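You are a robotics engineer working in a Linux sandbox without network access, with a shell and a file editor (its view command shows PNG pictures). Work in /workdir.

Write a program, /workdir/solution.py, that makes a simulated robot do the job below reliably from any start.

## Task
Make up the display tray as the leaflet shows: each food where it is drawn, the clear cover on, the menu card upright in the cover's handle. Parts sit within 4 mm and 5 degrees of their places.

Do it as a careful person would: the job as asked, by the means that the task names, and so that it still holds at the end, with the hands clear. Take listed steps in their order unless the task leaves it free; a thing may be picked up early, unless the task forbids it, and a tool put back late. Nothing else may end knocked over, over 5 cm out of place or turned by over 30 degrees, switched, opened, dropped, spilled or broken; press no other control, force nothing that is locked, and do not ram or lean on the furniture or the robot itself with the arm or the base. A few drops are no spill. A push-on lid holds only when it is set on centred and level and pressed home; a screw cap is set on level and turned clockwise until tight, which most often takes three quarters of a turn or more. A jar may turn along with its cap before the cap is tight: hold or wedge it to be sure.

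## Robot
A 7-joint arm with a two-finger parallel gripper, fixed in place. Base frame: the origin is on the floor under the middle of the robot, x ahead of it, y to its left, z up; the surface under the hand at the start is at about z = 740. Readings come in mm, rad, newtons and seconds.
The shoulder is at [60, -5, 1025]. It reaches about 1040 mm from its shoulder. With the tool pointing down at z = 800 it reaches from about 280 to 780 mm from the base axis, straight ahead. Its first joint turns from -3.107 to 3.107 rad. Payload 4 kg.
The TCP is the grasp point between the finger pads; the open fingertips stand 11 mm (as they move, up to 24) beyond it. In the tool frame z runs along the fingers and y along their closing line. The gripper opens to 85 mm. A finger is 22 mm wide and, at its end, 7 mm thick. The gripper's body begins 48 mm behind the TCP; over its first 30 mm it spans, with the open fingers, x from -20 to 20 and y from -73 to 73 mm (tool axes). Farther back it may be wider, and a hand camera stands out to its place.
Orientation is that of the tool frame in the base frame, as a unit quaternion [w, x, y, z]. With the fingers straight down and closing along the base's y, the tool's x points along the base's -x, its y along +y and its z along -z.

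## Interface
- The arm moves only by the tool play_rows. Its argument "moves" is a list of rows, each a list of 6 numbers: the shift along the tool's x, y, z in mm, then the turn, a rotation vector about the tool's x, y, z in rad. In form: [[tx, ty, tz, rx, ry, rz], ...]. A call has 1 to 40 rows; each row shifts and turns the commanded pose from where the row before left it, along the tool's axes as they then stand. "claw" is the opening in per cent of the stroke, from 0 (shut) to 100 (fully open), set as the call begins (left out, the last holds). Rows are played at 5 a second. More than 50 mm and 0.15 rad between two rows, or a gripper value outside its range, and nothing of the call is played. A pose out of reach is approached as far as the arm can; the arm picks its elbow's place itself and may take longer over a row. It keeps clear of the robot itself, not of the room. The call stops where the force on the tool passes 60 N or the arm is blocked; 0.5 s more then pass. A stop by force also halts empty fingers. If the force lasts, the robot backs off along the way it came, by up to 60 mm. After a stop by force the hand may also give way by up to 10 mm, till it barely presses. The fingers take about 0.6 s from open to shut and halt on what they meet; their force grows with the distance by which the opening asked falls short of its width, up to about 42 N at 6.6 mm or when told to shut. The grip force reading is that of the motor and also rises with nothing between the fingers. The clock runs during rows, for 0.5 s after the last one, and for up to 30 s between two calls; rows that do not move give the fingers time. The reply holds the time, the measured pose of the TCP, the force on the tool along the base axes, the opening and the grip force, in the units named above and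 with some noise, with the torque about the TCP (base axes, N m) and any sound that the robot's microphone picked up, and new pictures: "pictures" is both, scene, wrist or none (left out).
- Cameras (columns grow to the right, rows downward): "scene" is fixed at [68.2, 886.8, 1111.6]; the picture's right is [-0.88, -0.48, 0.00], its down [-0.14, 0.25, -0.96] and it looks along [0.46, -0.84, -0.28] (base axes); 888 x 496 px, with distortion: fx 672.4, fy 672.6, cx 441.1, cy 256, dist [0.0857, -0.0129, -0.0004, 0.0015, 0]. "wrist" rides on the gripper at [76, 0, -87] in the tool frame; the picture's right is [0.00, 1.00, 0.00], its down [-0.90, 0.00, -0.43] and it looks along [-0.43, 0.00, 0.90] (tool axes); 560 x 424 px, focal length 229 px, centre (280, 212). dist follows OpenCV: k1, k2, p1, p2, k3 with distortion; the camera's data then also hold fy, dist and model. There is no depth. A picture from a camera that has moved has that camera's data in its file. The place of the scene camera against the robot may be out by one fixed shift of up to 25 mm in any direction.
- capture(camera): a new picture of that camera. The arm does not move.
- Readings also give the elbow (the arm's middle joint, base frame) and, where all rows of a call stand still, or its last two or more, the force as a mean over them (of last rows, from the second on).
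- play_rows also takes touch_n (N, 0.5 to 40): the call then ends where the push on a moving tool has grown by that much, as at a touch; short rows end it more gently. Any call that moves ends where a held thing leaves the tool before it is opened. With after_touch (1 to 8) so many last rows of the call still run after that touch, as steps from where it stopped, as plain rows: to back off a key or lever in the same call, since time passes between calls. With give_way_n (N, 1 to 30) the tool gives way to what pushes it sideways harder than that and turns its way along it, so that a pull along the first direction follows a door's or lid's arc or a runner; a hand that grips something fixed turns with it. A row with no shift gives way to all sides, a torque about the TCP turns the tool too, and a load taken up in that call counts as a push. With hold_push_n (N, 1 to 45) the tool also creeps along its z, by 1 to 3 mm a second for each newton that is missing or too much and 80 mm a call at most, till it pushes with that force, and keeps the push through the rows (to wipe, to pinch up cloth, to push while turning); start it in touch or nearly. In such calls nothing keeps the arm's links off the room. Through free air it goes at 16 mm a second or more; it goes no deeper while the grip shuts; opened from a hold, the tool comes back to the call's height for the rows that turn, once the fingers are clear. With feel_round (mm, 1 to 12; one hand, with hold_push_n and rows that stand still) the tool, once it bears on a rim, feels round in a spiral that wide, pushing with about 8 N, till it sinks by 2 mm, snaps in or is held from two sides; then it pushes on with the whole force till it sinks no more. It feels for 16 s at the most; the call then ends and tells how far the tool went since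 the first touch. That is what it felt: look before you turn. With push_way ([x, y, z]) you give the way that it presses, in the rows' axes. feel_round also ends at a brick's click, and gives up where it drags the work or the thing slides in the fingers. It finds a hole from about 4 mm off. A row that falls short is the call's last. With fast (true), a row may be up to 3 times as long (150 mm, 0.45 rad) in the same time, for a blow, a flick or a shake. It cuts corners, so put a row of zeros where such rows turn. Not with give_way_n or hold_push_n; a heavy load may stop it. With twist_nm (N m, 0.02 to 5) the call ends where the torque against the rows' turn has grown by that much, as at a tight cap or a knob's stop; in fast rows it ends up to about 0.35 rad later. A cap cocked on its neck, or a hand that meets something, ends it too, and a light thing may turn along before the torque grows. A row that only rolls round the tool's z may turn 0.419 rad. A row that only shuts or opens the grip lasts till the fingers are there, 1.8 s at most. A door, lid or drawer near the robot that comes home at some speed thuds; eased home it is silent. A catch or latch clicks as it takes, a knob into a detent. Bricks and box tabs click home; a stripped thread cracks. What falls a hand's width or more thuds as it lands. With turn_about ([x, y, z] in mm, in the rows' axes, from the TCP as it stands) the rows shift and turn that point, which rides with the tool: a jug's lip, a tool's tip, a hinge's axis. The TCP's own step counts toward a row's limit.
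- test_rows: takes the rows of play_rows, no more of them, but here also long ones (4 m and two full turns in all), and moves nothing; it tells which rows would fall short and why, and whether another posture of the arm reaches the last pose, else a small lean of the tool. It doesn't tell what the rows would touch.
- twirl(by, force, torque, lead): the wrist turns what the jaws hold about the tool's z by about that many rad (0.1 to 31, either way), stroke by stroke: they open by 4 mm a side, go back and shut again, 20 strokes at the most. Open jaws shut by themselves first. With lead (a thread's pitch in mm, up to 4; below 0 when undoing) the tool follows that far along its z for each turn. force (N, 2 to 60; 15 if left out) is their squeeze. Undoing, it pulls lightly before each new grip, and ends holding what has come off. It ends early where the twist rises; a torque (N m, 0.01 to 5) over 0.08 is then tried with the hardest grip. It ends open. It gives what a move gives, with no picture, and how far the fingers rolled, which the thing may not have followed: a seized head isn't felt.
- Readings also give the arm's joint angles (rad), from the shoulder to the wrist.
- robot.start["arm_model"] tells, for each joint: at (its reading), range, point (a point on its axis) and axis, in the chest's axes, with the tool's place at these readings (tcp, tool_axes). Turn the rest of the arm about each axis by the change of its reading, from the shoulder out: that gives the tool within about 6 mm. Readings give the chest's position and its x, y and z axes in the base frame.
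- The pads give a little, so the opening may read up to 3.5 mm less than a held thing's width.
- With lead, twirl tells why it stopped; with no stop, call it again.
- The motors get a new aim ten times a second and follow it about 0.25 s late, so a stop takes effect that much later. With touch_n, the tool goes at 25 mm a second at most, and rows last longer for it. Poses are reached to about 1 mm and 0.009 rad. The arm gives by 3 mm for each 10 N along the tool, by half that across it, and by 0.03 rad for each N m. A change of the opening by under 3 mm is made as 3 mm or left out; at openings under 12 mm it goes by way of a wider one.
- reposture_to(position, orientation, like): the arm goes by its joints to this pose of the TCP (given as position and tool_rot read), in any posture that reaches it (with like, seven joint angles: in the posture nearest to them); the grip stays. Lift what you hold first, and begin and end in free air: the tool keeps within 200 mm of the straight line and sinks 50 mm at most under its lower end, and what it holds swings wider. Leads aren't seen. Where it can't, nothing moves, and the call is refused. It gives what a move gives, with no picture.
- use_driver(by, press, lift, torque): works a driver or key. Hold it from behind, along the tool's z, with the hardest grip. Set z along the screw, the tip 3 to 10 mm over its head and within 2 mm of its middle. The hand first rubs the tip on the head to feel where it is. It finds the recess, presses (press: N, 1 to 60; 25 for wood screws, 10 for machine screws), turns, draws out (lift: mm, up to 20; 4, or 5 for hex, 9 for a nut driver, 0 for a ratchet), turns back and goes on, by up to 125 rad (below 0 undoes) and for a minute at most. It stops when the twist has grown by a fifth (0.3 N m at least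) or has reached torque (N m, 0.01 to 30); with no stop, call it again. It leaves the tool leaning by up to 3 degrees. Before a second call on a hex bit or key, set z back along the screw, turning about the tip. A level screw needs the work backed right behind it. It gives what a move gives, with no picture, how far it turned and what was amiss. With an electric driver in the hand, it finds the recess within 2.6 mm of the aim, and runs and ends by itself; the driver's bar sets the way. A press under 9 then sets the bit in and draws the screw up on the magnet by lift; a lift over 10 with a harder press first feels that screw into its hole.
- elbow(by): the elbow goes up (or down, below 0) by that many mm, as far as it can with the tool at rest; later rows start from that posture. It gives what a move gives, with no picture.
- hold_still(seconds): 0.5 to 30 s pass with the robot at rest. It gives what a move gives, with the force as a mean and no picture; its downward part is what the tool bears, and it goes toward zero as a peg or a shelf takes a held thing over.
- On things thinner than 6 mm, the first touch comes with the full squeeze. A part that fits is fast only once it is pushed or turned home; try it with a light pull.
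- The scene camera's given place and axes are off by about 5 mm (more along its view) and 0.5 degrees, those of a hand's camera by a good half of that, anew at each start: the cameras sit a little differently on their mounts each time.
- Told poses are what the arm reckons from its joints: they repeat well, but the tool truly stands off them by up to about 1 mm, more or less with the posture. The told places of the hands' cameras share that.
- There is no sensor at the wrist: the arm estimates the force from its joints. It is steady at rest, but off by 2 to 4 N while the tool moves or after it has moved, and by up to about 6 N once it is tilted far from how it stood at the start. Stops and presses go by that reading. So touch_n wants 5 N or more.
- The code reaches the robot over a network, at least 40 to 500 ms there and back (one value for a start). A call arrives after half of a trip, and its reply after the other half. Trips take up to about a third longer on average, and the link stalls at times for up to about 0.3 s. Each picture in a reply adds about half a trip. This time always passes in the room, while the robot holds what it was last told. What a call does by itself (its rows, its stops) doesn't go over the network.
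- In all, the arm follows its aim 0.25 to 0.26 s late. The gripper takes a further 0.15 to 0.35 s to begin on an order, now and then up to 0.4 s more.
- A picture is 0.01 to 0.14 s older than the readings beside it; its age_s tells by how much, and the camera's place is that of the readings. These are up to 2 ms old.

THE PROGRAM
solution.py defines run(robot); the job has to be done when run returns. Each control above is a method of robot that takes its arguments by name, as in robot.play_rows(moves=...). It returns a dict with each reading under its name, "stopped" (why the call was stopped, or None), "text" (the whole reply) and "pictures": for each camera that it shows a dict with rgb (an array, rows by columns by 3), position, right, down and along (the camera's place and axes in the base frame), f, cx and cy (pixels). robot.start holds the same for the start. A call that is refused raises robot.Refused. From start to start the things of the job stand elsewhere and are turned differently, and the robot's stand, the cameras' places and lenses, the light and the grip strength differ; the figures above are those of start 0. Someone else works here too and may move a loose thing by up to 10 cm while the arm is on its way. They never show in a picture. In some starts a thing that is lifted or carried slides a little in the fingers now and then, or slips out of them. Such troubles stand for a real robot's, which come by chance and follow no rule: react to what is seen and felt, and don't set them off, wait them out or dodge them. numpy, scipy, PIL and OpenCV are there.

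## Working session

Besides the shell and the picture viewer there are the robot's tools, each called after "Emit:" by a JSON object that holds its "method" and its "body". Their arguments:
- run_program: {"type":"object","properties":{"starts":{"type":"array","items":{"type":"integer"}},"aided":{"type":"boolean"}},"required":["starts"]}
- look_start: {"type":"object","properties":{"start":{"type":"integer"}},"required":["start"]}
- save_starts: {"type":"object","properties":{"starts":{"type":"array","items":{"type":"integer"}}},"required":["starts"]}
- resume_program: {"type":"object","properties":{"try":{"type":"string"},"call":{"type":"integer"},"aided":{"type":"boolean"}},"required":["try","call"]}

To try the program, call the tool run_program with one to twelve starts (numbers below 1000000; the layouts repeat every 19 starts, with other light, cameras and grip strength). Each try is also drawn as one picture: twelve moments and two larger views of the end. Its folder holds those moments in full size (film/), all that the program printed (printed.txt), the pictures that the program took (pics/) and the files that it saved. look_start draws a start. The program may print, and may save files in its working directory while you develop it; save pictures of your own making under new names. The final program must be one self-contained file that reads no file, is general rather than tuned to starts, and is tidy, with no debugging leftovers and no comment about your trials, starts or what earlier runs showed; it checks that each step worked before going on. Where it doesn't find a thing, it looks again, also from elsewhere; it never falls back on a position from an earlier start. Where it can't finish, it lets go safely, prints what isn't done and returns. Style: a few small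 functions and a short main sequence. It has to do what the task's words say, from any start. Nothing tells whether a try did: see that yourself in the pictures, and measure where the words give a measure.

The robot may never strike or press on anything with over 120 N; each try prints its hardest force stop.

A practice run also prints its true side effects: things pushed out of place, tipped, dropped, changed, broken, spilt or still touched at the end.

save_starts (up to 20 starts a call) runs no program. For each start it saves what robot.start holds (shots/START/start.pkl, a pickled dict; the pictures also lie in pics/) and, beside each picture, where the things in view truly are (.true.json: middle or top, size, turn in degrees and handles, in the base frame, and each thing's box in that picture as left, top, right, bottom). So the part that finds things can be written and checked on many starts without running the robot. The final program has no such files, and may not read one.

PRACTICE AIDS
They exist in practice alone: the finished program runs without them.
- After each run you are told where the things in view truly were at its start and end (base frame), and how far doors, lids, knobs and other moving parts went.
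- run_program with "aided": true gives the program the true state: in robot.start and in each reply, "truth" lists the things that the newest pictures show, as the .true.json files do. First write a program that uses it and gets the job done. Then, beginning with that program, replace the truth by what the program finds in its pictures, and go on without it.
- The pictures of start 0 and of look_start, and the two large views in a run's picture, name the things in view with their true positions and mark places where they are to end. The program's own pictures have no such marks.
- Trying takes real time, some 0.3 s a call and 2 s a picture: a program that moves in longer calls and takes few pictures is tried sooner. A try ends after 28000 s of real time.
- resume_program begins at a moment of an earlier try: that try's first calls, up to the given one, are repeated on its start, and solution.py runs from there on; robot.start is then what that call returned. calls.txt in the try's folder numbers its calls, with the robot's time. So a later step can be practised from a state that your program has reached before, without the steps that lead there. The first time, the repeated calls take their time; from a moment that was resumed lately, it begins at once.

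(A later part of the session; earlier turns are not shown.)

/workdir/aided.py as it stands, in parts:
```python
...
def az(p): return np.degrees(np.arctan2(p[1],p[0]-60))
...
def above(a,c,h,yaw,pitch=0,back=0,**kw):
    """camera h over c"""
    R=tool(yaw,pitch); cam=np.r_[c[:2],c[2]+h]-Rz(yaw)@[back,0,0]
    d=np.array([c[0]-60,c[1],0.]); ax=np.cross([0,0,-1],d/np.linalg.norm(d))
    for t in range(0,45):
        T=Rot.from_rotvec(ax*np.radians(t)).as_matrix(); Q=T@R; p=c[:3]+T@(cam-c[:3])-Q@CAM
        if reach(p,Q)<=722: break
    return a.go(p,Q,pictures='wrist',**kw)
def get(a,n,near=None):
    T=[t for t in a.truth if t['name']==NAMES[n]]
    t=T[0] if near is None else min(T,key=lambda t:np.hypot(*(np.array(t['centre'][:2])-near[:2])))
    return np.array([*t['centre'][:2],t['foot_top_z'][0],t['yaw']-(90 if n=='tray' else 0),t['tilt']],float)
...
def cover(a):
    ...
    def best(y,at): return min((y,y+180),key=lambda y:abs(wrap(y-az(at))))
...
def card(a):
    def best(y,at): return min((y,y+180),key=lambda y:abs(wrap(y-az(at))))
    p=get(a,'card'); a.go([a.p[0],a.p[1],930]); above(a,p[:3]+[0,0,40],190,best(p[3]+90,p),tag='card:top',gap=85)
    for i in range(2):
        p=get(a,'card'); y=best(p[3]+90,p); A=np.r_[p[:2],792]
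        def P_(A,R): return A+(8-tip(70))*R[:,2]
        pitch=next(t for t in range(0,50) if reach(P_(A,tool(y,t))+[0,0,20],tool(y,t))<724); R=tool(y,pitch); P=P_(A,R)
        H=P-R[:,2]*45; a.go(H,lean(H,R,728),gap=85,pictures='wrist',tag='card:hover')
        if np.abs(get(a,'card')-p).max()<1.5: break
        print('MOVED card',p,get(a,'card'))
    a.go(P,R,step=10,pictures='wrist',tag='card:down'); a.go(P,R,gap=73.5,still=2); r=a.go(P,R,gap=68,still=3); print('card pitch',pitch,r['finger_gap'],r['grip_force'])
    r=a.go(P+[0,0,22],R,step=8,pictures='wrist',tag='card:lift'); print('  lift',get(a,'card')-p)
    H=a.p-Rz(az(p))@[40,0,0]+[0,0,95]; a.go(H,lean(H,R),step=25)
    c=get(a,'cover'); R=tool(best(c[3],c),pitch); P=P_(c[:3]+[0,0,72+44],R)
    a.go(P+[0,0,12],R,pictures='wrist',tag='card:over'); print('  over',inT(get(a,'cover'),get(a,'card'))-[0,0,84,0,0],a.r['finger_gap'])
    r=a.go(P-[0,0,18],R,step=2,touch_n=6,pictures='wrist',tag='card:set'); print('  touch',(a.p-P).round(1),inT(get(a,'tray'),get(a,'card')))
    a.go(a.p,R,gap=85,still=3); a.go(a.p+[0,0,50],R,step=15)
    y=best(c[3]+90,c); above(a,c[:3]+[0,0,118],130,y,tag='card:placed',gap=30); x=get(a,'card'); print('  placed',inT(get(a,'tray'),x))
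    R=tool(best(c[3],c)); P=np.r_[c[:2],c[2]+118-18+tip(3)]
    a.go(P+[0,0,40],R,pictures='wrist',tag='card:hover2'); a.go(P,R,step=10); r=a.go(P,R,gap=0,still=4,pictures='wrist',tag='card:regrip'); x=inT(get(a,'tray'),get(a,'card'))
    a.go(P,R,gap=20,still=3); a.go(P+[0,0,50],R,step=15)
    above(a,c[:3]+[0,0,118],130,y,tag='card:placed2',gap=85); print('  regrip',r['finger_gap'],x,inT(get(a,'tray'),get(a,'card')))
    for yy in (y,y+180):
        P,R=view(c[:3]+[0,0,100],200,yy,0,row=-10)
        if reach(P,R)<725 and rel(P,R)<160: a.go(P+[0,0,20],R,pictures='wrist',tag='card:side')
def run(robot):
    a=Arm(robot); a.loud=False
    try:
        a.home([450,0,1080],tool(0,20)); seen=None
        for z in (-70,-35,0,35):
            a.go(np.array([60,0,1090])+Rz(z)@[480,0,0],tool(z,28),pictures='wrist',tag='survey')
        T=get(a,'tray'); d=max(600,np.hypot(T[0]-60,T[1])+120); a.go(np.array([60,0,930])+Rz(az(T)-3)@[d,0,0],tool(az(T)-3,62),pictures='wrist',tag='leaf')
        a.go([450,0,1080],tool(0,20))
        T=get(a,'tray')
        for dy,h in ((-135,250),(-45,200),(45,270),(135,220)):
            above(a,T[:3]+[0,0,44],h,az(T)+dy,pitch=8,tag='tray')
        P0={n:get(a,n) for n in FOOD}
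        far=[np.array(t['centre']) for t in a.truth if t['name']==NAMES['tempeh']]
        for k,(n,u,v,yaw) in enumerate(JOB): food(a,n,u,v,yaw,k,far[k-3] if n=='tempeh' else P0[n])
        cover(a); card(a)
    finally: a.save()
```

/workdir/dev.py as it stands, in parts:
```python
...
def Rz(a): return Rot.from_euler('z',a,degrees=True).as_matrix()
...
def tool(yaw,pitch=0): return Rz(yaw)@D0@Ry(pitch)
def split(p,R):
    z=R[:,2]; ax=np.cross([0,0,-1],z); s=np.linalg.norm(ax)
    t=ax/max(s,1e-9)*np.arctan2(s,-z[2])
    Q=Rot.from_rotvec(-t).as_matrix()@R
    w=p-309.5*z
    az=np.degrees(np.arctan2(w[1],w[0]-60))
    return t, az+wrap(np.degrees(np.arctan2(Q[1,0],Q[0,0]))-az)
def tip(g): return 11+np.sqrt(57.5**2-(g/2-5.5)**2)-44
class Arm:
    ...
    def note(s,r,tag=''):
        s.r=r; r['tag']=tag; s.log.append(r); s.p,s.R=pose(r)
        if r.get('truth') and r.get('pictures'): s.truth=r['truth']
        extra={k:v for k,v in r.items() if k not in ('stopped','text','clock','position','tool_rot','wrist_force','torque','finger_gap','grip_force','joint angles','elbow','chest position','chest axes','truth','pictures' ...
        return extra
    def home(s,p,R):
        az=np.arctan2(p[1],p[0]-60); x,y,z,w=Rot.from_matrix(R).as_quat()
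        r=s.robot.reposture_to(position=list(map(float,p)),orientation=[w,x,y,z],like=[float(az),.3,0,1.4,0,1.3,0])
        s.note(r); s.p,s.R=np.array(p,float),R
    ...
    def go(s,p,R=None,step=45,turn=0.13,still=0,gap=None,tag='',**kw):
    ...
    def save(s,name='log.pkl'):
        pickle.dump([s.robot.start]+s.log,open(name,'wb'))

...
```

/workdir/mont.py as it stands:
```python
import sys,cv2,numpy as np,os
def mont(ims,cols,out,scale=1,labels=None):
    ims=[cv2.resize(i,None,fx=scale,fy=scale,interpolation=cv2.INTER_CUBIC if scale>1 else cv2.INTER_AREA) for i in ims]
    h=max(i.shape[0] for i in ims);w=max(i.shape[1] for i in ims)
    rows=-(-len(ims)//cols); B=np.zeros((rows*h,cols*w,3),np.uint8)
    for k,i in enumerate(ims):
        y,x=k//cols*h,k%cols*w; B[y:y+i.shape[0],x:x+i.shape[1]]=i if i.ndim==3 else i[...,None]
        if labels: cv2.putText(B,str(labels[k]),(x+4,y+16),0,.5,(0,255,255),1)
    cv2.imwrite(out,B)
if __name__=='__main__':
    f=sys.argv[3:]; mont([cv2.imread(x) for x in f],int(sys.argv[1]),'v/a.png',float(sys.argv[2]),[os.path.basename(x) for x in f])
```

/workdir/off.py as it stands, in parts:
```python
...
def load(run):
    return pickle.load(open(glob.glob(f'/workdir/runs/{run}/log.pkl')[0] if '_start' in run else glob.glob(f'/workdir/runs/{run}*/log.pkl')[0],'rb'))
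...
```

View /workdir/v/a.png

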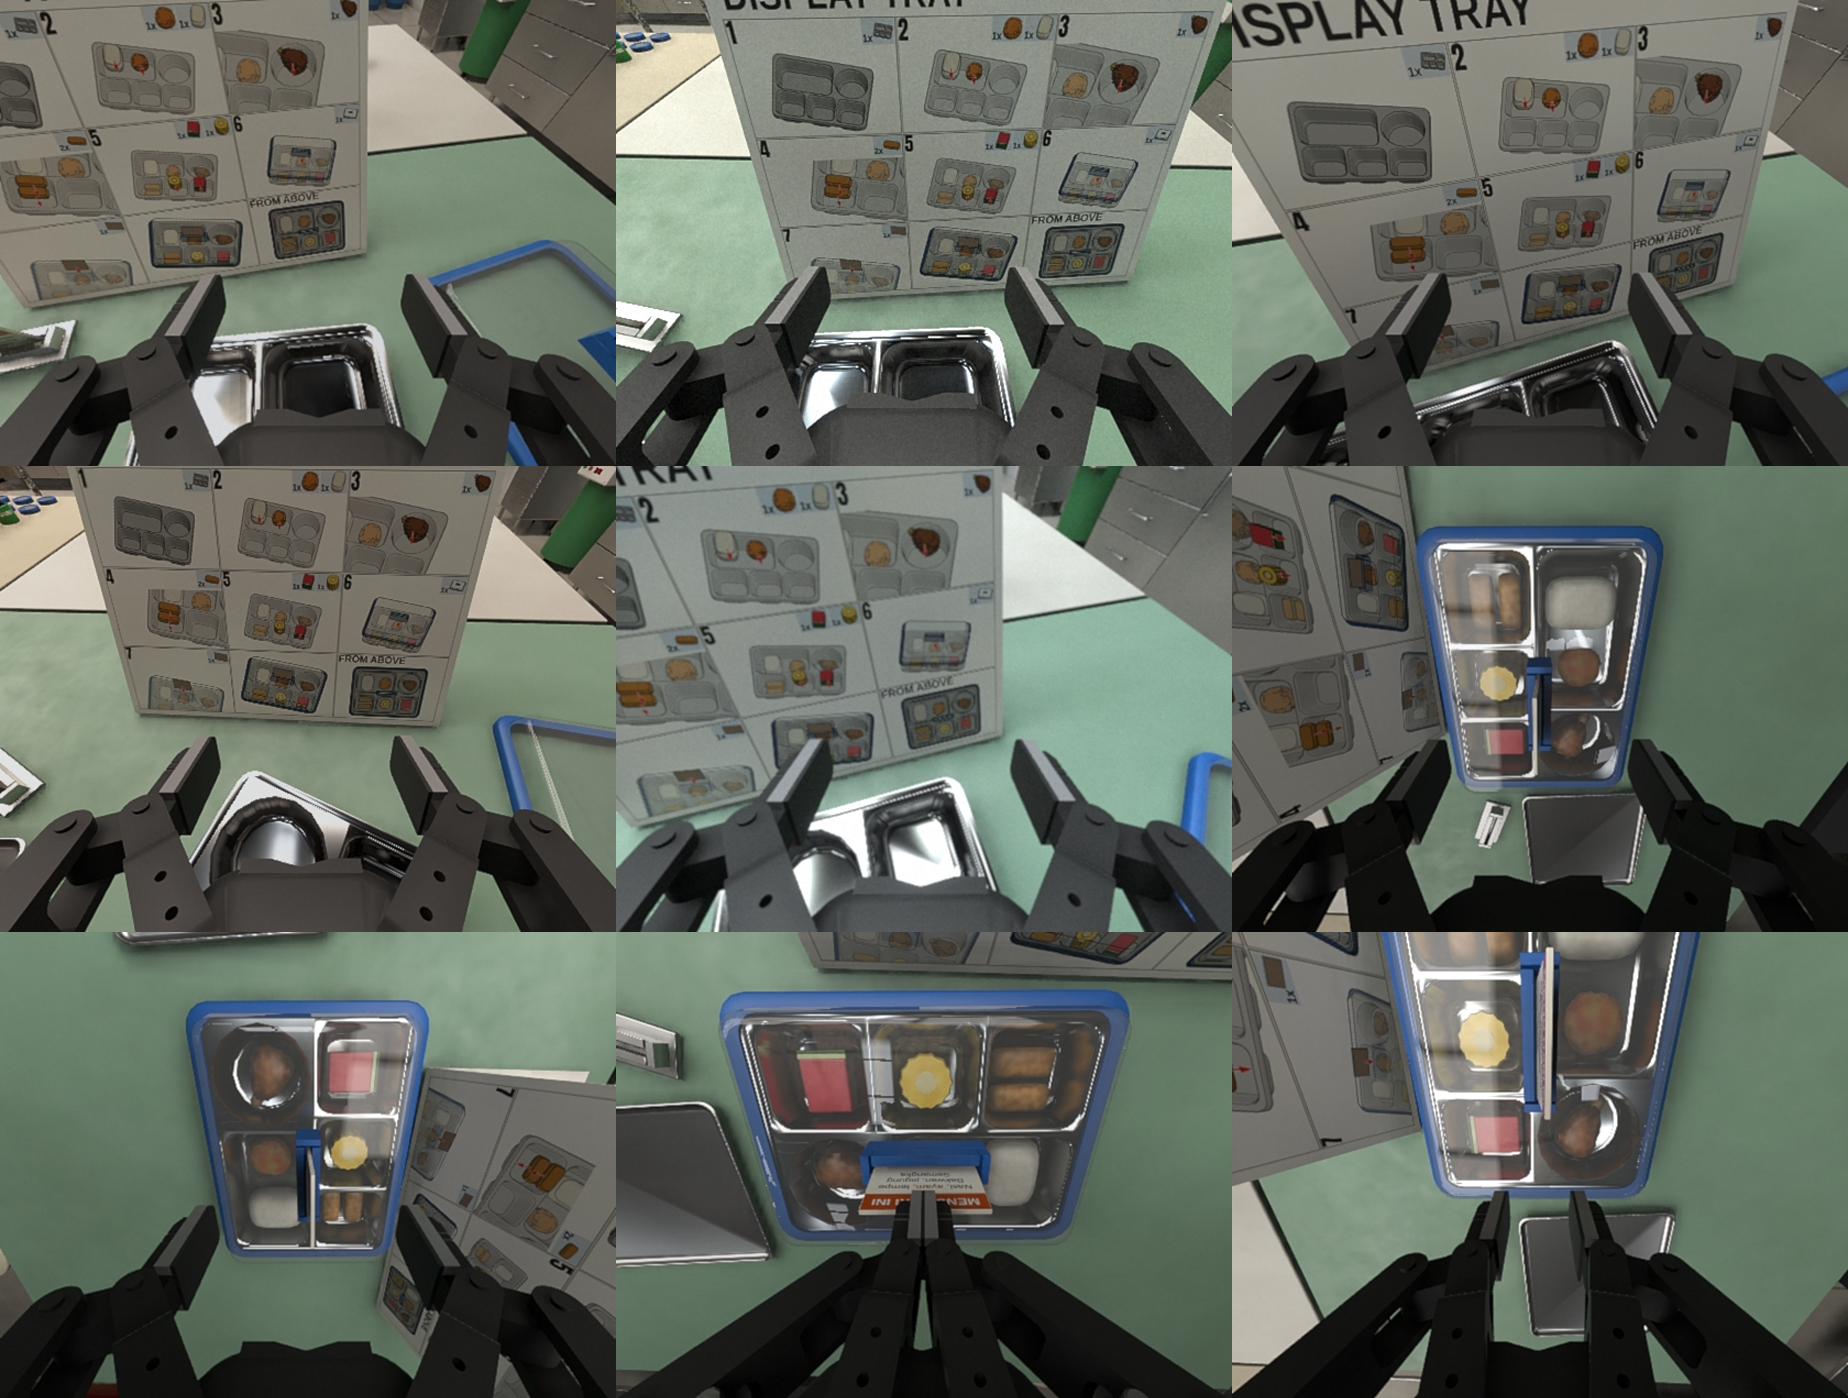

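```bash
cd /workdir; ls -la runs/017_start4/log.pkl; rm -rf runs/017_start4/pics runs/017_start4/log.pkl; cat > t.py <<'E'
from off import *
for run in ('017_start3','017_start8'):
    L=load(run)
    if run[-1]=='3':
        m=L[0]['arm_model']; print(m if not isinstance(m,dict) else {k:(v if k!='joints' else [j['range'] for j in v]) for k,v in m.items()})
    for r in L[1:14]: print(r['tag'],np.array(r['joint angles']),np.array(r['position']),[ (k,v) for k,v in r.items() if k.startswith('joints allow')])
E
python t.py | cut -c1-1500
cat > solution.py <<'E'
import sys; sys.path.insert(0,"/workdir")
from aided import *
def run(robot):
    a=Arm(robot); a.loud=False
    a.home([450,0,1080],tool(0,20))
    def pr(): print(a.r['tag'],np.array(a.r['joint angles']),np.array(a.r['position']))
    for z in (-70,-35,0,35):
        a.go(np.array([60,0,1090])+Rz(z)@[480,0,0],tool(z,28),pictures='wrist',tag='survey'); pr()
    T=get(a,'tray'); d=max(600,np.hypot(T[0]-60,T[1])+120); a.go(np.array([60,0,930])+Rz(az(T)-3)@[d,0,0],tool(az(T)-3,62),pictures='wrist',tag='leaf'); pr()
    a.go([450,0,1080],tool(0,20)); pr()
    for dy,h in ((-135,250),(-45,200),(45,270),(135,220)):
        above(a,T[:3]+[0,0,44],h,az(T)+dy,pitch=8,tag='tray'); pr()
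    print(a.r['text'])
    a.save()
E
```

```text
-rw-r--r-- 1 agent agent 1017909905 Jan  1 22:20 runs/017_start4/log.pkl
{'at': [-0.14294, 0.50039, 0.57177, 1.42279, -0.27279, 1.29783, -2.40873], 'range': [[-3.05433, 3.05433], [-2.19911, 2.19911], [-3.05433, 3.05433], [0.03491, 2.53073], [-3.05433, 3.05433], [-2.04204, 2.04204], [-3.05433, 3.05433]], 'point': [[60.0, 0.0, -128.4], [59.2, -5.3, 0.0], [158.2, -26.0, 184.6], [261.9, -35.5, 367.5], [414.9, -164.8, 309.7], [490.8, -232.9, 281.1], [490.9, -232.8, 113.7]], 'axis': [[0.0, 0.0, 1.0], [0.1425, 0.9898, 0.0], [-0.4748, 0.0684, -0.8774], [0.5898, 0.7647, -0.2596], [-0.7161, 0.6439, 0.2696], [0.6686, 0.7436, -0.0002], [0.0001, 0.0002, 1.0]], 'slides': [False, False, False, False, False, False, False], 'tcp': [490.9, -232.8, -28.4], 'tool_axes': [[-1.0, -0.0005, 0.0001], [-0.0005, 1.0, -0.0002], [-0.0001, -0.0002, -1.0]]}
 [-0.45 -0.04 -0.42  1.85 -0.03  0.98  0.04] [ 450.1   -0.  1079.7] []
survey [-0.97  0.07  0.28  1.76 -0.04  0.83  0.04] [ 223.3 -451.6 1090.1] [("joints allow a turn about the tool's z of", [3.142, -2.967])]
survey [-0.62  0.07 -0.01  1.76 -0.    0.82  0.01] [ 452.8 -275.6 1089.7] [("joints allow a turn about the tool's z of", [2.967, -3.142])]
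survey [-0.26  0.08 -0.28  1.75  0.04  0.82 -0.03] [ 539.6    0.4 1089.5] [("joints allow a turn about the tool's z of", [2.967, -3.142])]
survey [-0.    0.11 -0.68  1.74  0.13  0.82 -0.1 ] [ 453.4  274.6 1090.1] [("joints allow a turn about the tool's z of", [2.967, -4.014])]
leaf [ 0.39  0.79  0.84  2.08  0.48 -0.77 -0.82] [ 709.  -118.6  929.7] [("joints allow a turn about the tool's z of", [5.76, -5.934])]
 [-1.32 -0.09 -1.19  1.83 -0.15  1.    0.18] [ 449.5    0.4 1080.6] [("joints allow a turn about the tool's z of", [4.363, -2.967])]
tray [-0.15  0.86 -0.35  0.93  0.34  1.51 -2.63] [645.1 -30.9 937.6] [("joints allow a turn about the tool's z of", [0.524, -5.934])]
tray [-0.42  0.67 -0.73  1.65  0.68  1.   -1.47] [556.5 -19.8 888.1] [("joints allow a turn about the tool's z of", [3.142, -4.887])]
tray [-0.97  0.83 -1.3   1.53  0.77  1.26  0.28] [ 545.2 -108.9  957.2] [("joints allow a turn about the tool's z of", [4.887, -3.142])]
tray [-0.66  1.2  -1.4   0.96  1.03  1.7   1.93] [ 634.3 -119.9  907. ] [("joints allow a turn about the tool's z of", [5.585, -1.222])]
fritter:top [ 0.02  1.21 -1.22  1.15  1.09  1.42  0.78] [597.3 273.2 827.9] [("joints allow a turn about the tool's z of", [4.887, -2.269])]
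fritter:hover [ 0.18  1.24 -1.2   1.06  1.09  1.43  0.7 ] [575.5 347.6 819.8] [("joints allow a turn about the tool's z of", [4.712, -2.443])]
 [-0.32 -0.04 -0.3   1.85 -0.02  0.99  0.03] [ 449.9   -0.  1080.3] []
survey [-0.87  0.07  0.39  1.77 -0.05  0.82  0.05] [ 225.2 -450.5 1089.8] [("joints allow a turn about the tool's z of", [3.142, -2.967])]
survey [-0.52  0.07  0.09  1.76 -0.    0.82  0.  ] [ 454.7 -273.7 1090.1] [("joints allow a turn about the tool's z of", [2.967, -3.142])]
survey [-0.18  0.08 -0.19  1.75  0.02  0.83 -0.01] [ 539.7   -0.5 1090.2] [("joints allow a turn about the tool's z of", [2.967, -3.142])]
survey [ 0.18  0.1  -0.48  1.74  0.09  0.83 -0.08] [ 452.4  275.6 1091. ] [("joints allow a turn about the tool's z of", [2.967, -4.014])]
leaf [ 0.55  0.68  0.73  2.26  0.37 -0.85 -0.6 ] [662.3  23.2 931.2] [("joints allow a turn about the tool's z of", [5.76, -5.76])]
 [-0.36 -0.04 -0.34  1.85 -0.02  0.98  0.03] [ 451.     0.5 1079.2] [("joints allow a turn about the tool's z of", [2.967, -2.967])]
tray [ 0.27  0.69  0.07  1.23  0.05  1.34 -2.48] [580.   93.8 937.9] [("joints allow a turn about the tool's z of", [1.222, -6.283])]
tray [ 0.03  0.47 -0.34  1.85  0.38  0.81 -1.27] [491.5  84.9 887.6] [("joints allow a turn about the tool's z of", [3.142, -5.061])]
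tray [-0.72  0.5  -0.92  1.74  0.36  1.    0.58] [499.6  -3.8 957.3] [("joints allow a turn about the tool's z of", [4.189, -3.142])]
tray [-0.53  0.98 -1.12  1.25  0.73  1.45  1.94] [588.3   4.8 907. ] [("joints allow a turn about the tool's z of", [6.109, -1.222])]
fritter:top [ 0.75  1.23 -0.12  0.44  0.12  1.46 -2.09] [568.5 500.8 827.7] [("joints allow a turn about the tool's z of", [1.047, -5.236])]
fritter:hover [ 0.63  1.13 -0.17  0.71  0.16  1.31 -2.02] [591.4 429.4 819.1] [("joints allow a turn about the tool's z of", [1.222, -5.236])]
```

Emit:
{"method": "run_program", "body": {"starts": [4], "aided": true}}

```text
start 4: the program ran to its end; ended at 47 s after 11 calls; force stops 0; side effects: none; picture: runs/018_start4/film.png
truly, at the start (base frame, mm): display tray middle [511.0, -93.0, 763.0], turned 73.0 degrees; rice block middle [551.0, 345.0, 763.0], turned 22.0 degrees; vegetable fritter middle [585.0, 271.0, 755.0], turned -48.0 degrees; fried chicken piece middle [612.0, 194.0, 759.0], turned 29.0 degrees; tempeh finger middle [447.0, 323.0, 753.0], turned 20.0 degrees; tempeh finger middle [470.0, 274.0, 753.0], turned 25.0 degrees; corn round middle [492.0, 214.0, 761.0], turned -68.0 degrees; watermelon block middle [522.0, 148.0, 757.0], turned -72.0 degrees; clear tray cover middle [589.0, -445.0, 776.0], turned -28.0 degrees; menu card middle [770.0, 27.0, 778.0], turned -97.0 degrees
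truly, at the end (base frame, mm): display tray middle [511.0, -93.0, 763.0], turned 73.0 degrees; rice block middle [551.0, 345.0, 763.0], turned 22.0 degrees; vegetable fritter middle [585.0, 271.0, 755.0], turned -48.0 degrees; fried chicken piece middle [612.0, 194.0, 759.0], turned 29.0 degrees; tempeh finger middle [447.0, 323.0, 753.0], turned 20.0 degrees; tempeh finger middle [470.0, 274.0, 753.0], turned 25.0 degrees; corn round middle [492.0, 214.0, 761.0], turned -68.0 degrees; watermelon block middle [522.0, 148.0, 757.0], turned -72.0 degrees; clear tray cover middle [589.0, -445.0, 776.0], turned -28.0 degrees; menu card middle [770.0, 27.0, 778.0], turned -97.0 degrees; card stand middle [771.0, 26.0, 751.0], turned -7.0 degrees; leaflet middle [927.0, -120.0, 873.0], turned -90.0 degrees; portion pan middle [533.0, 253.0, 746.0], turned -68.0 degrees
survey [-0.94  0.07  0.3   1.77 -0.04  0.82  0.04] [ 225.  -450.3 1090.2]
survey [-0.6   0.07  0.02  1.76 -0.01  0.82  0.01] [ 452.1 -276.4 1090. ]
survey [-0.36  0.09 -0.39  1.75  0.06  0.82 -0.05] [ 539.3   -0.3 1090. ]
survey [ 0.02  0.11 -0.65  1.74  0.13  0.83 -0.11] [ 453.5  275.4 1089.6]
leaf [ 0.49  0.87  1.11  2.28  0.54 -0.99 -0.96] [ 641.5 -150.8  930.4]
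 [ 1.63  0.32  2.05  1.89  2.67 -1.1  -2.6 ] [ 449.8    0.5 1079.6]
  !go tray err [-64.  32.  78.] 85.2 {'out of reach, approached as far as the arm can':
tray [ 0.69  1.23  2.24  1.72  1.93 -2.05 -3.06] [ 499.5  -26.7 1015.3]
tray [ 0.81  1.31  1.95  1.96  1.92 -1.68 -2.89] [475.2 -40.2 887.4]
tray [ 0.53  0.87  1.71  1.84  2.15 -1.55 -1.22] [ 458.  -127.3  957.2]
tray [ 0.24  0.92  1.2   1.4   2.29 -1.53 -0.02] [ 545.4 -145.5  906.6]
clock: 46.7
position: [545.4, -145.5, 906.6]
tool_rot: [-0.063, 0.473, 0.878, 0.032]
wrist_force: [0.5, 0.6, 0.3]
torque: [-0.11, 0.22, 0.09]
finger_gap: 85.2
grip_force: 0.1
joint angles: [0.236, 0.92, 1.196, 1.396, 2.29, -1.529, -0.024]
elbow: [390.9, 69.9, 1275.0]
joints allow a turn about the tool's z of: [3.142, -3.665]
chest position: [0.1, -0.1, 1024.8]
chest axes: [[1.0, 0.0, 0.0], [0.0, 1.0, 0.0], [0.0, 0.0, 1.0]]
```

```bash
cd /workdir; python - <<'E'
s=open('aided.py').read()
i=s.index("        T=get(a,'tray'); d=max(600"); j=s.index("        T=get(a,'tray')\n",i)
leaf=s[i:j]; s=s[:i]+s[j:]
s=s.replace("        cover(a); card(a)\n","        cover(a); card(a); a.go([450,0,1080],tool(0,20))\n"+leaf.split('\n')[0]+"\n")
s=s.replace("    R=tool(best(c[3],c)); P=np.r_[c[:2],c[2]+118-18+tip(3)]","    R=tool(y); P=np.r_[c[:2],c[2]+118-18+tip(3)]")
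i=s.index("    for yy in (y,y+180):"); j=s.index("def run(robot)"); s=s[:i]+s[j:]
open('aided.py','w').write(s)
s=open('dev.py').read()
s=s.replace("        s.r=r; r['tag']=tag; s.log.append(r);","        assert len(s.log)<260,'too many calls'\n        s.r=r; r['tag']=tag; s.log.append(r);")
open('dev.py','w').write(s)
E
printf 'import sys; sys.path.insert(0,"/workdir")\nfrom aided import run\n' > solution.py
cat > t.py <<'E'
from off import *
L=load('017_start7'); ims=[];lab=[]
k=[i for i,r in enumerate(L) if r.get('tag')=='tempeh:top'][0]
for r in L[k:k+19]:
    T=[(np.array(t['centre']),t['yaw'],t['tilt']) for t in r.get('truth',[]) if t['name']=='tempeh finger'][:1] if r['pictures'] else ''
    print(r['tag'],r['clock'],r['position'],r['finger_gap'],r['grip_force'],T,[l for l in r['text'].split('\n') if 'sound' in l or 'thud' in l], (r['stopped'] or '')[:30])
    if r['tag'] in('tempeh:down','tempeh:lift'): ims.append(r['pictures']['wrist']['rgb'][...,::-1])
mont(ims,3,'v/a.png',.9)
E
python t.py
```

```text
tempeh:top 118.6 [439.3, 304.1, 828.2] 85.3 0.1 [(array([516., 311., 753.]), 5.0, 0)] [] 
tempeh:hover 120.4 [515.4, 310.7, 828.6] 40.0 0.1 [(array([516., 311., 753.]), 5.0, 0)] [] 
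tempeh:down 122.0 [515.4, 310.8, 778.2] 40.0 0.2 [(array([516., 311., 753.]), 5.0, 0)] [] 
 123.9 [515.5, 310.6, 778.3] 29.9 0.0  [] 
 125.8 [515.4, 310.7, 778.7] 23.9 5.5  [] 
tempeh:lift 126.8 [515.4, 310.9, 824.0] 22.1 0.0 [(array([516., 312., 753.]), 5.0, 0)] [] stopped in row 2: the held thi
tempeh:top 128.5 [440.1, 305.0, 826.2] 85.3 0.2 [(array([516., 312., 753.]), 5.0, 0)] [] 
tempeh:hover 129.9 [516.2, 311.8, 827.2] 40.0 0.0 [(array([516., 312., 753.]), 5.0, 0)] [] 
tempeh:down 131.6 [515.9, 311.9, 776.8] 40.0 0.1 [(array([516., 312., 753.]), 5.0, 0)] [] 
 133.4 [516.0, 311.8, 777.0] 29.9 0.1  [] 
 135.3 [516.0, 311.8, 777.2] 24.7 10.1  [] 
tempeh:lift 136.7 [515.9, 311.7, 852.4] 21.3 0.1 [(array([509., 311., 761.]), 0.0, 27)] [] 
tempeh:top 138.1 [432.8, 310.5, 821.9] 85.3 0.1 [(array([510., 307., 753.]), 3.0, 0)] [] 
tempeh:hover 140.2 [510.0, 307.1, 827.4] 40.3 0.1 [(array([510., 307., 753.]), 3.0, 0)] [] 
tempeh:down 141.9 [510.4, 307.6, 776.8] 40.3 0.0 [(array([510., 307., 753.]), 3.0, 0)] [] 
 143.7 [510.4, 307.5, 777.2] 29.1 0.1  [] 
 145.7 [510.4, 307.5, 777.3] 24.4 10.0  [] 
tempeh:lift 147.8 [509.9, 307.0, 851.5] 24.4 9.6 [(array([510., 307., 828.]), 3.0, 0)] [] 
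tempeh:over 151.4 [729.4, -196.9, 836.4] 24.4 9.6 [(array([ 730., -197.,  813.]), -86.0, 0)] [] 
```

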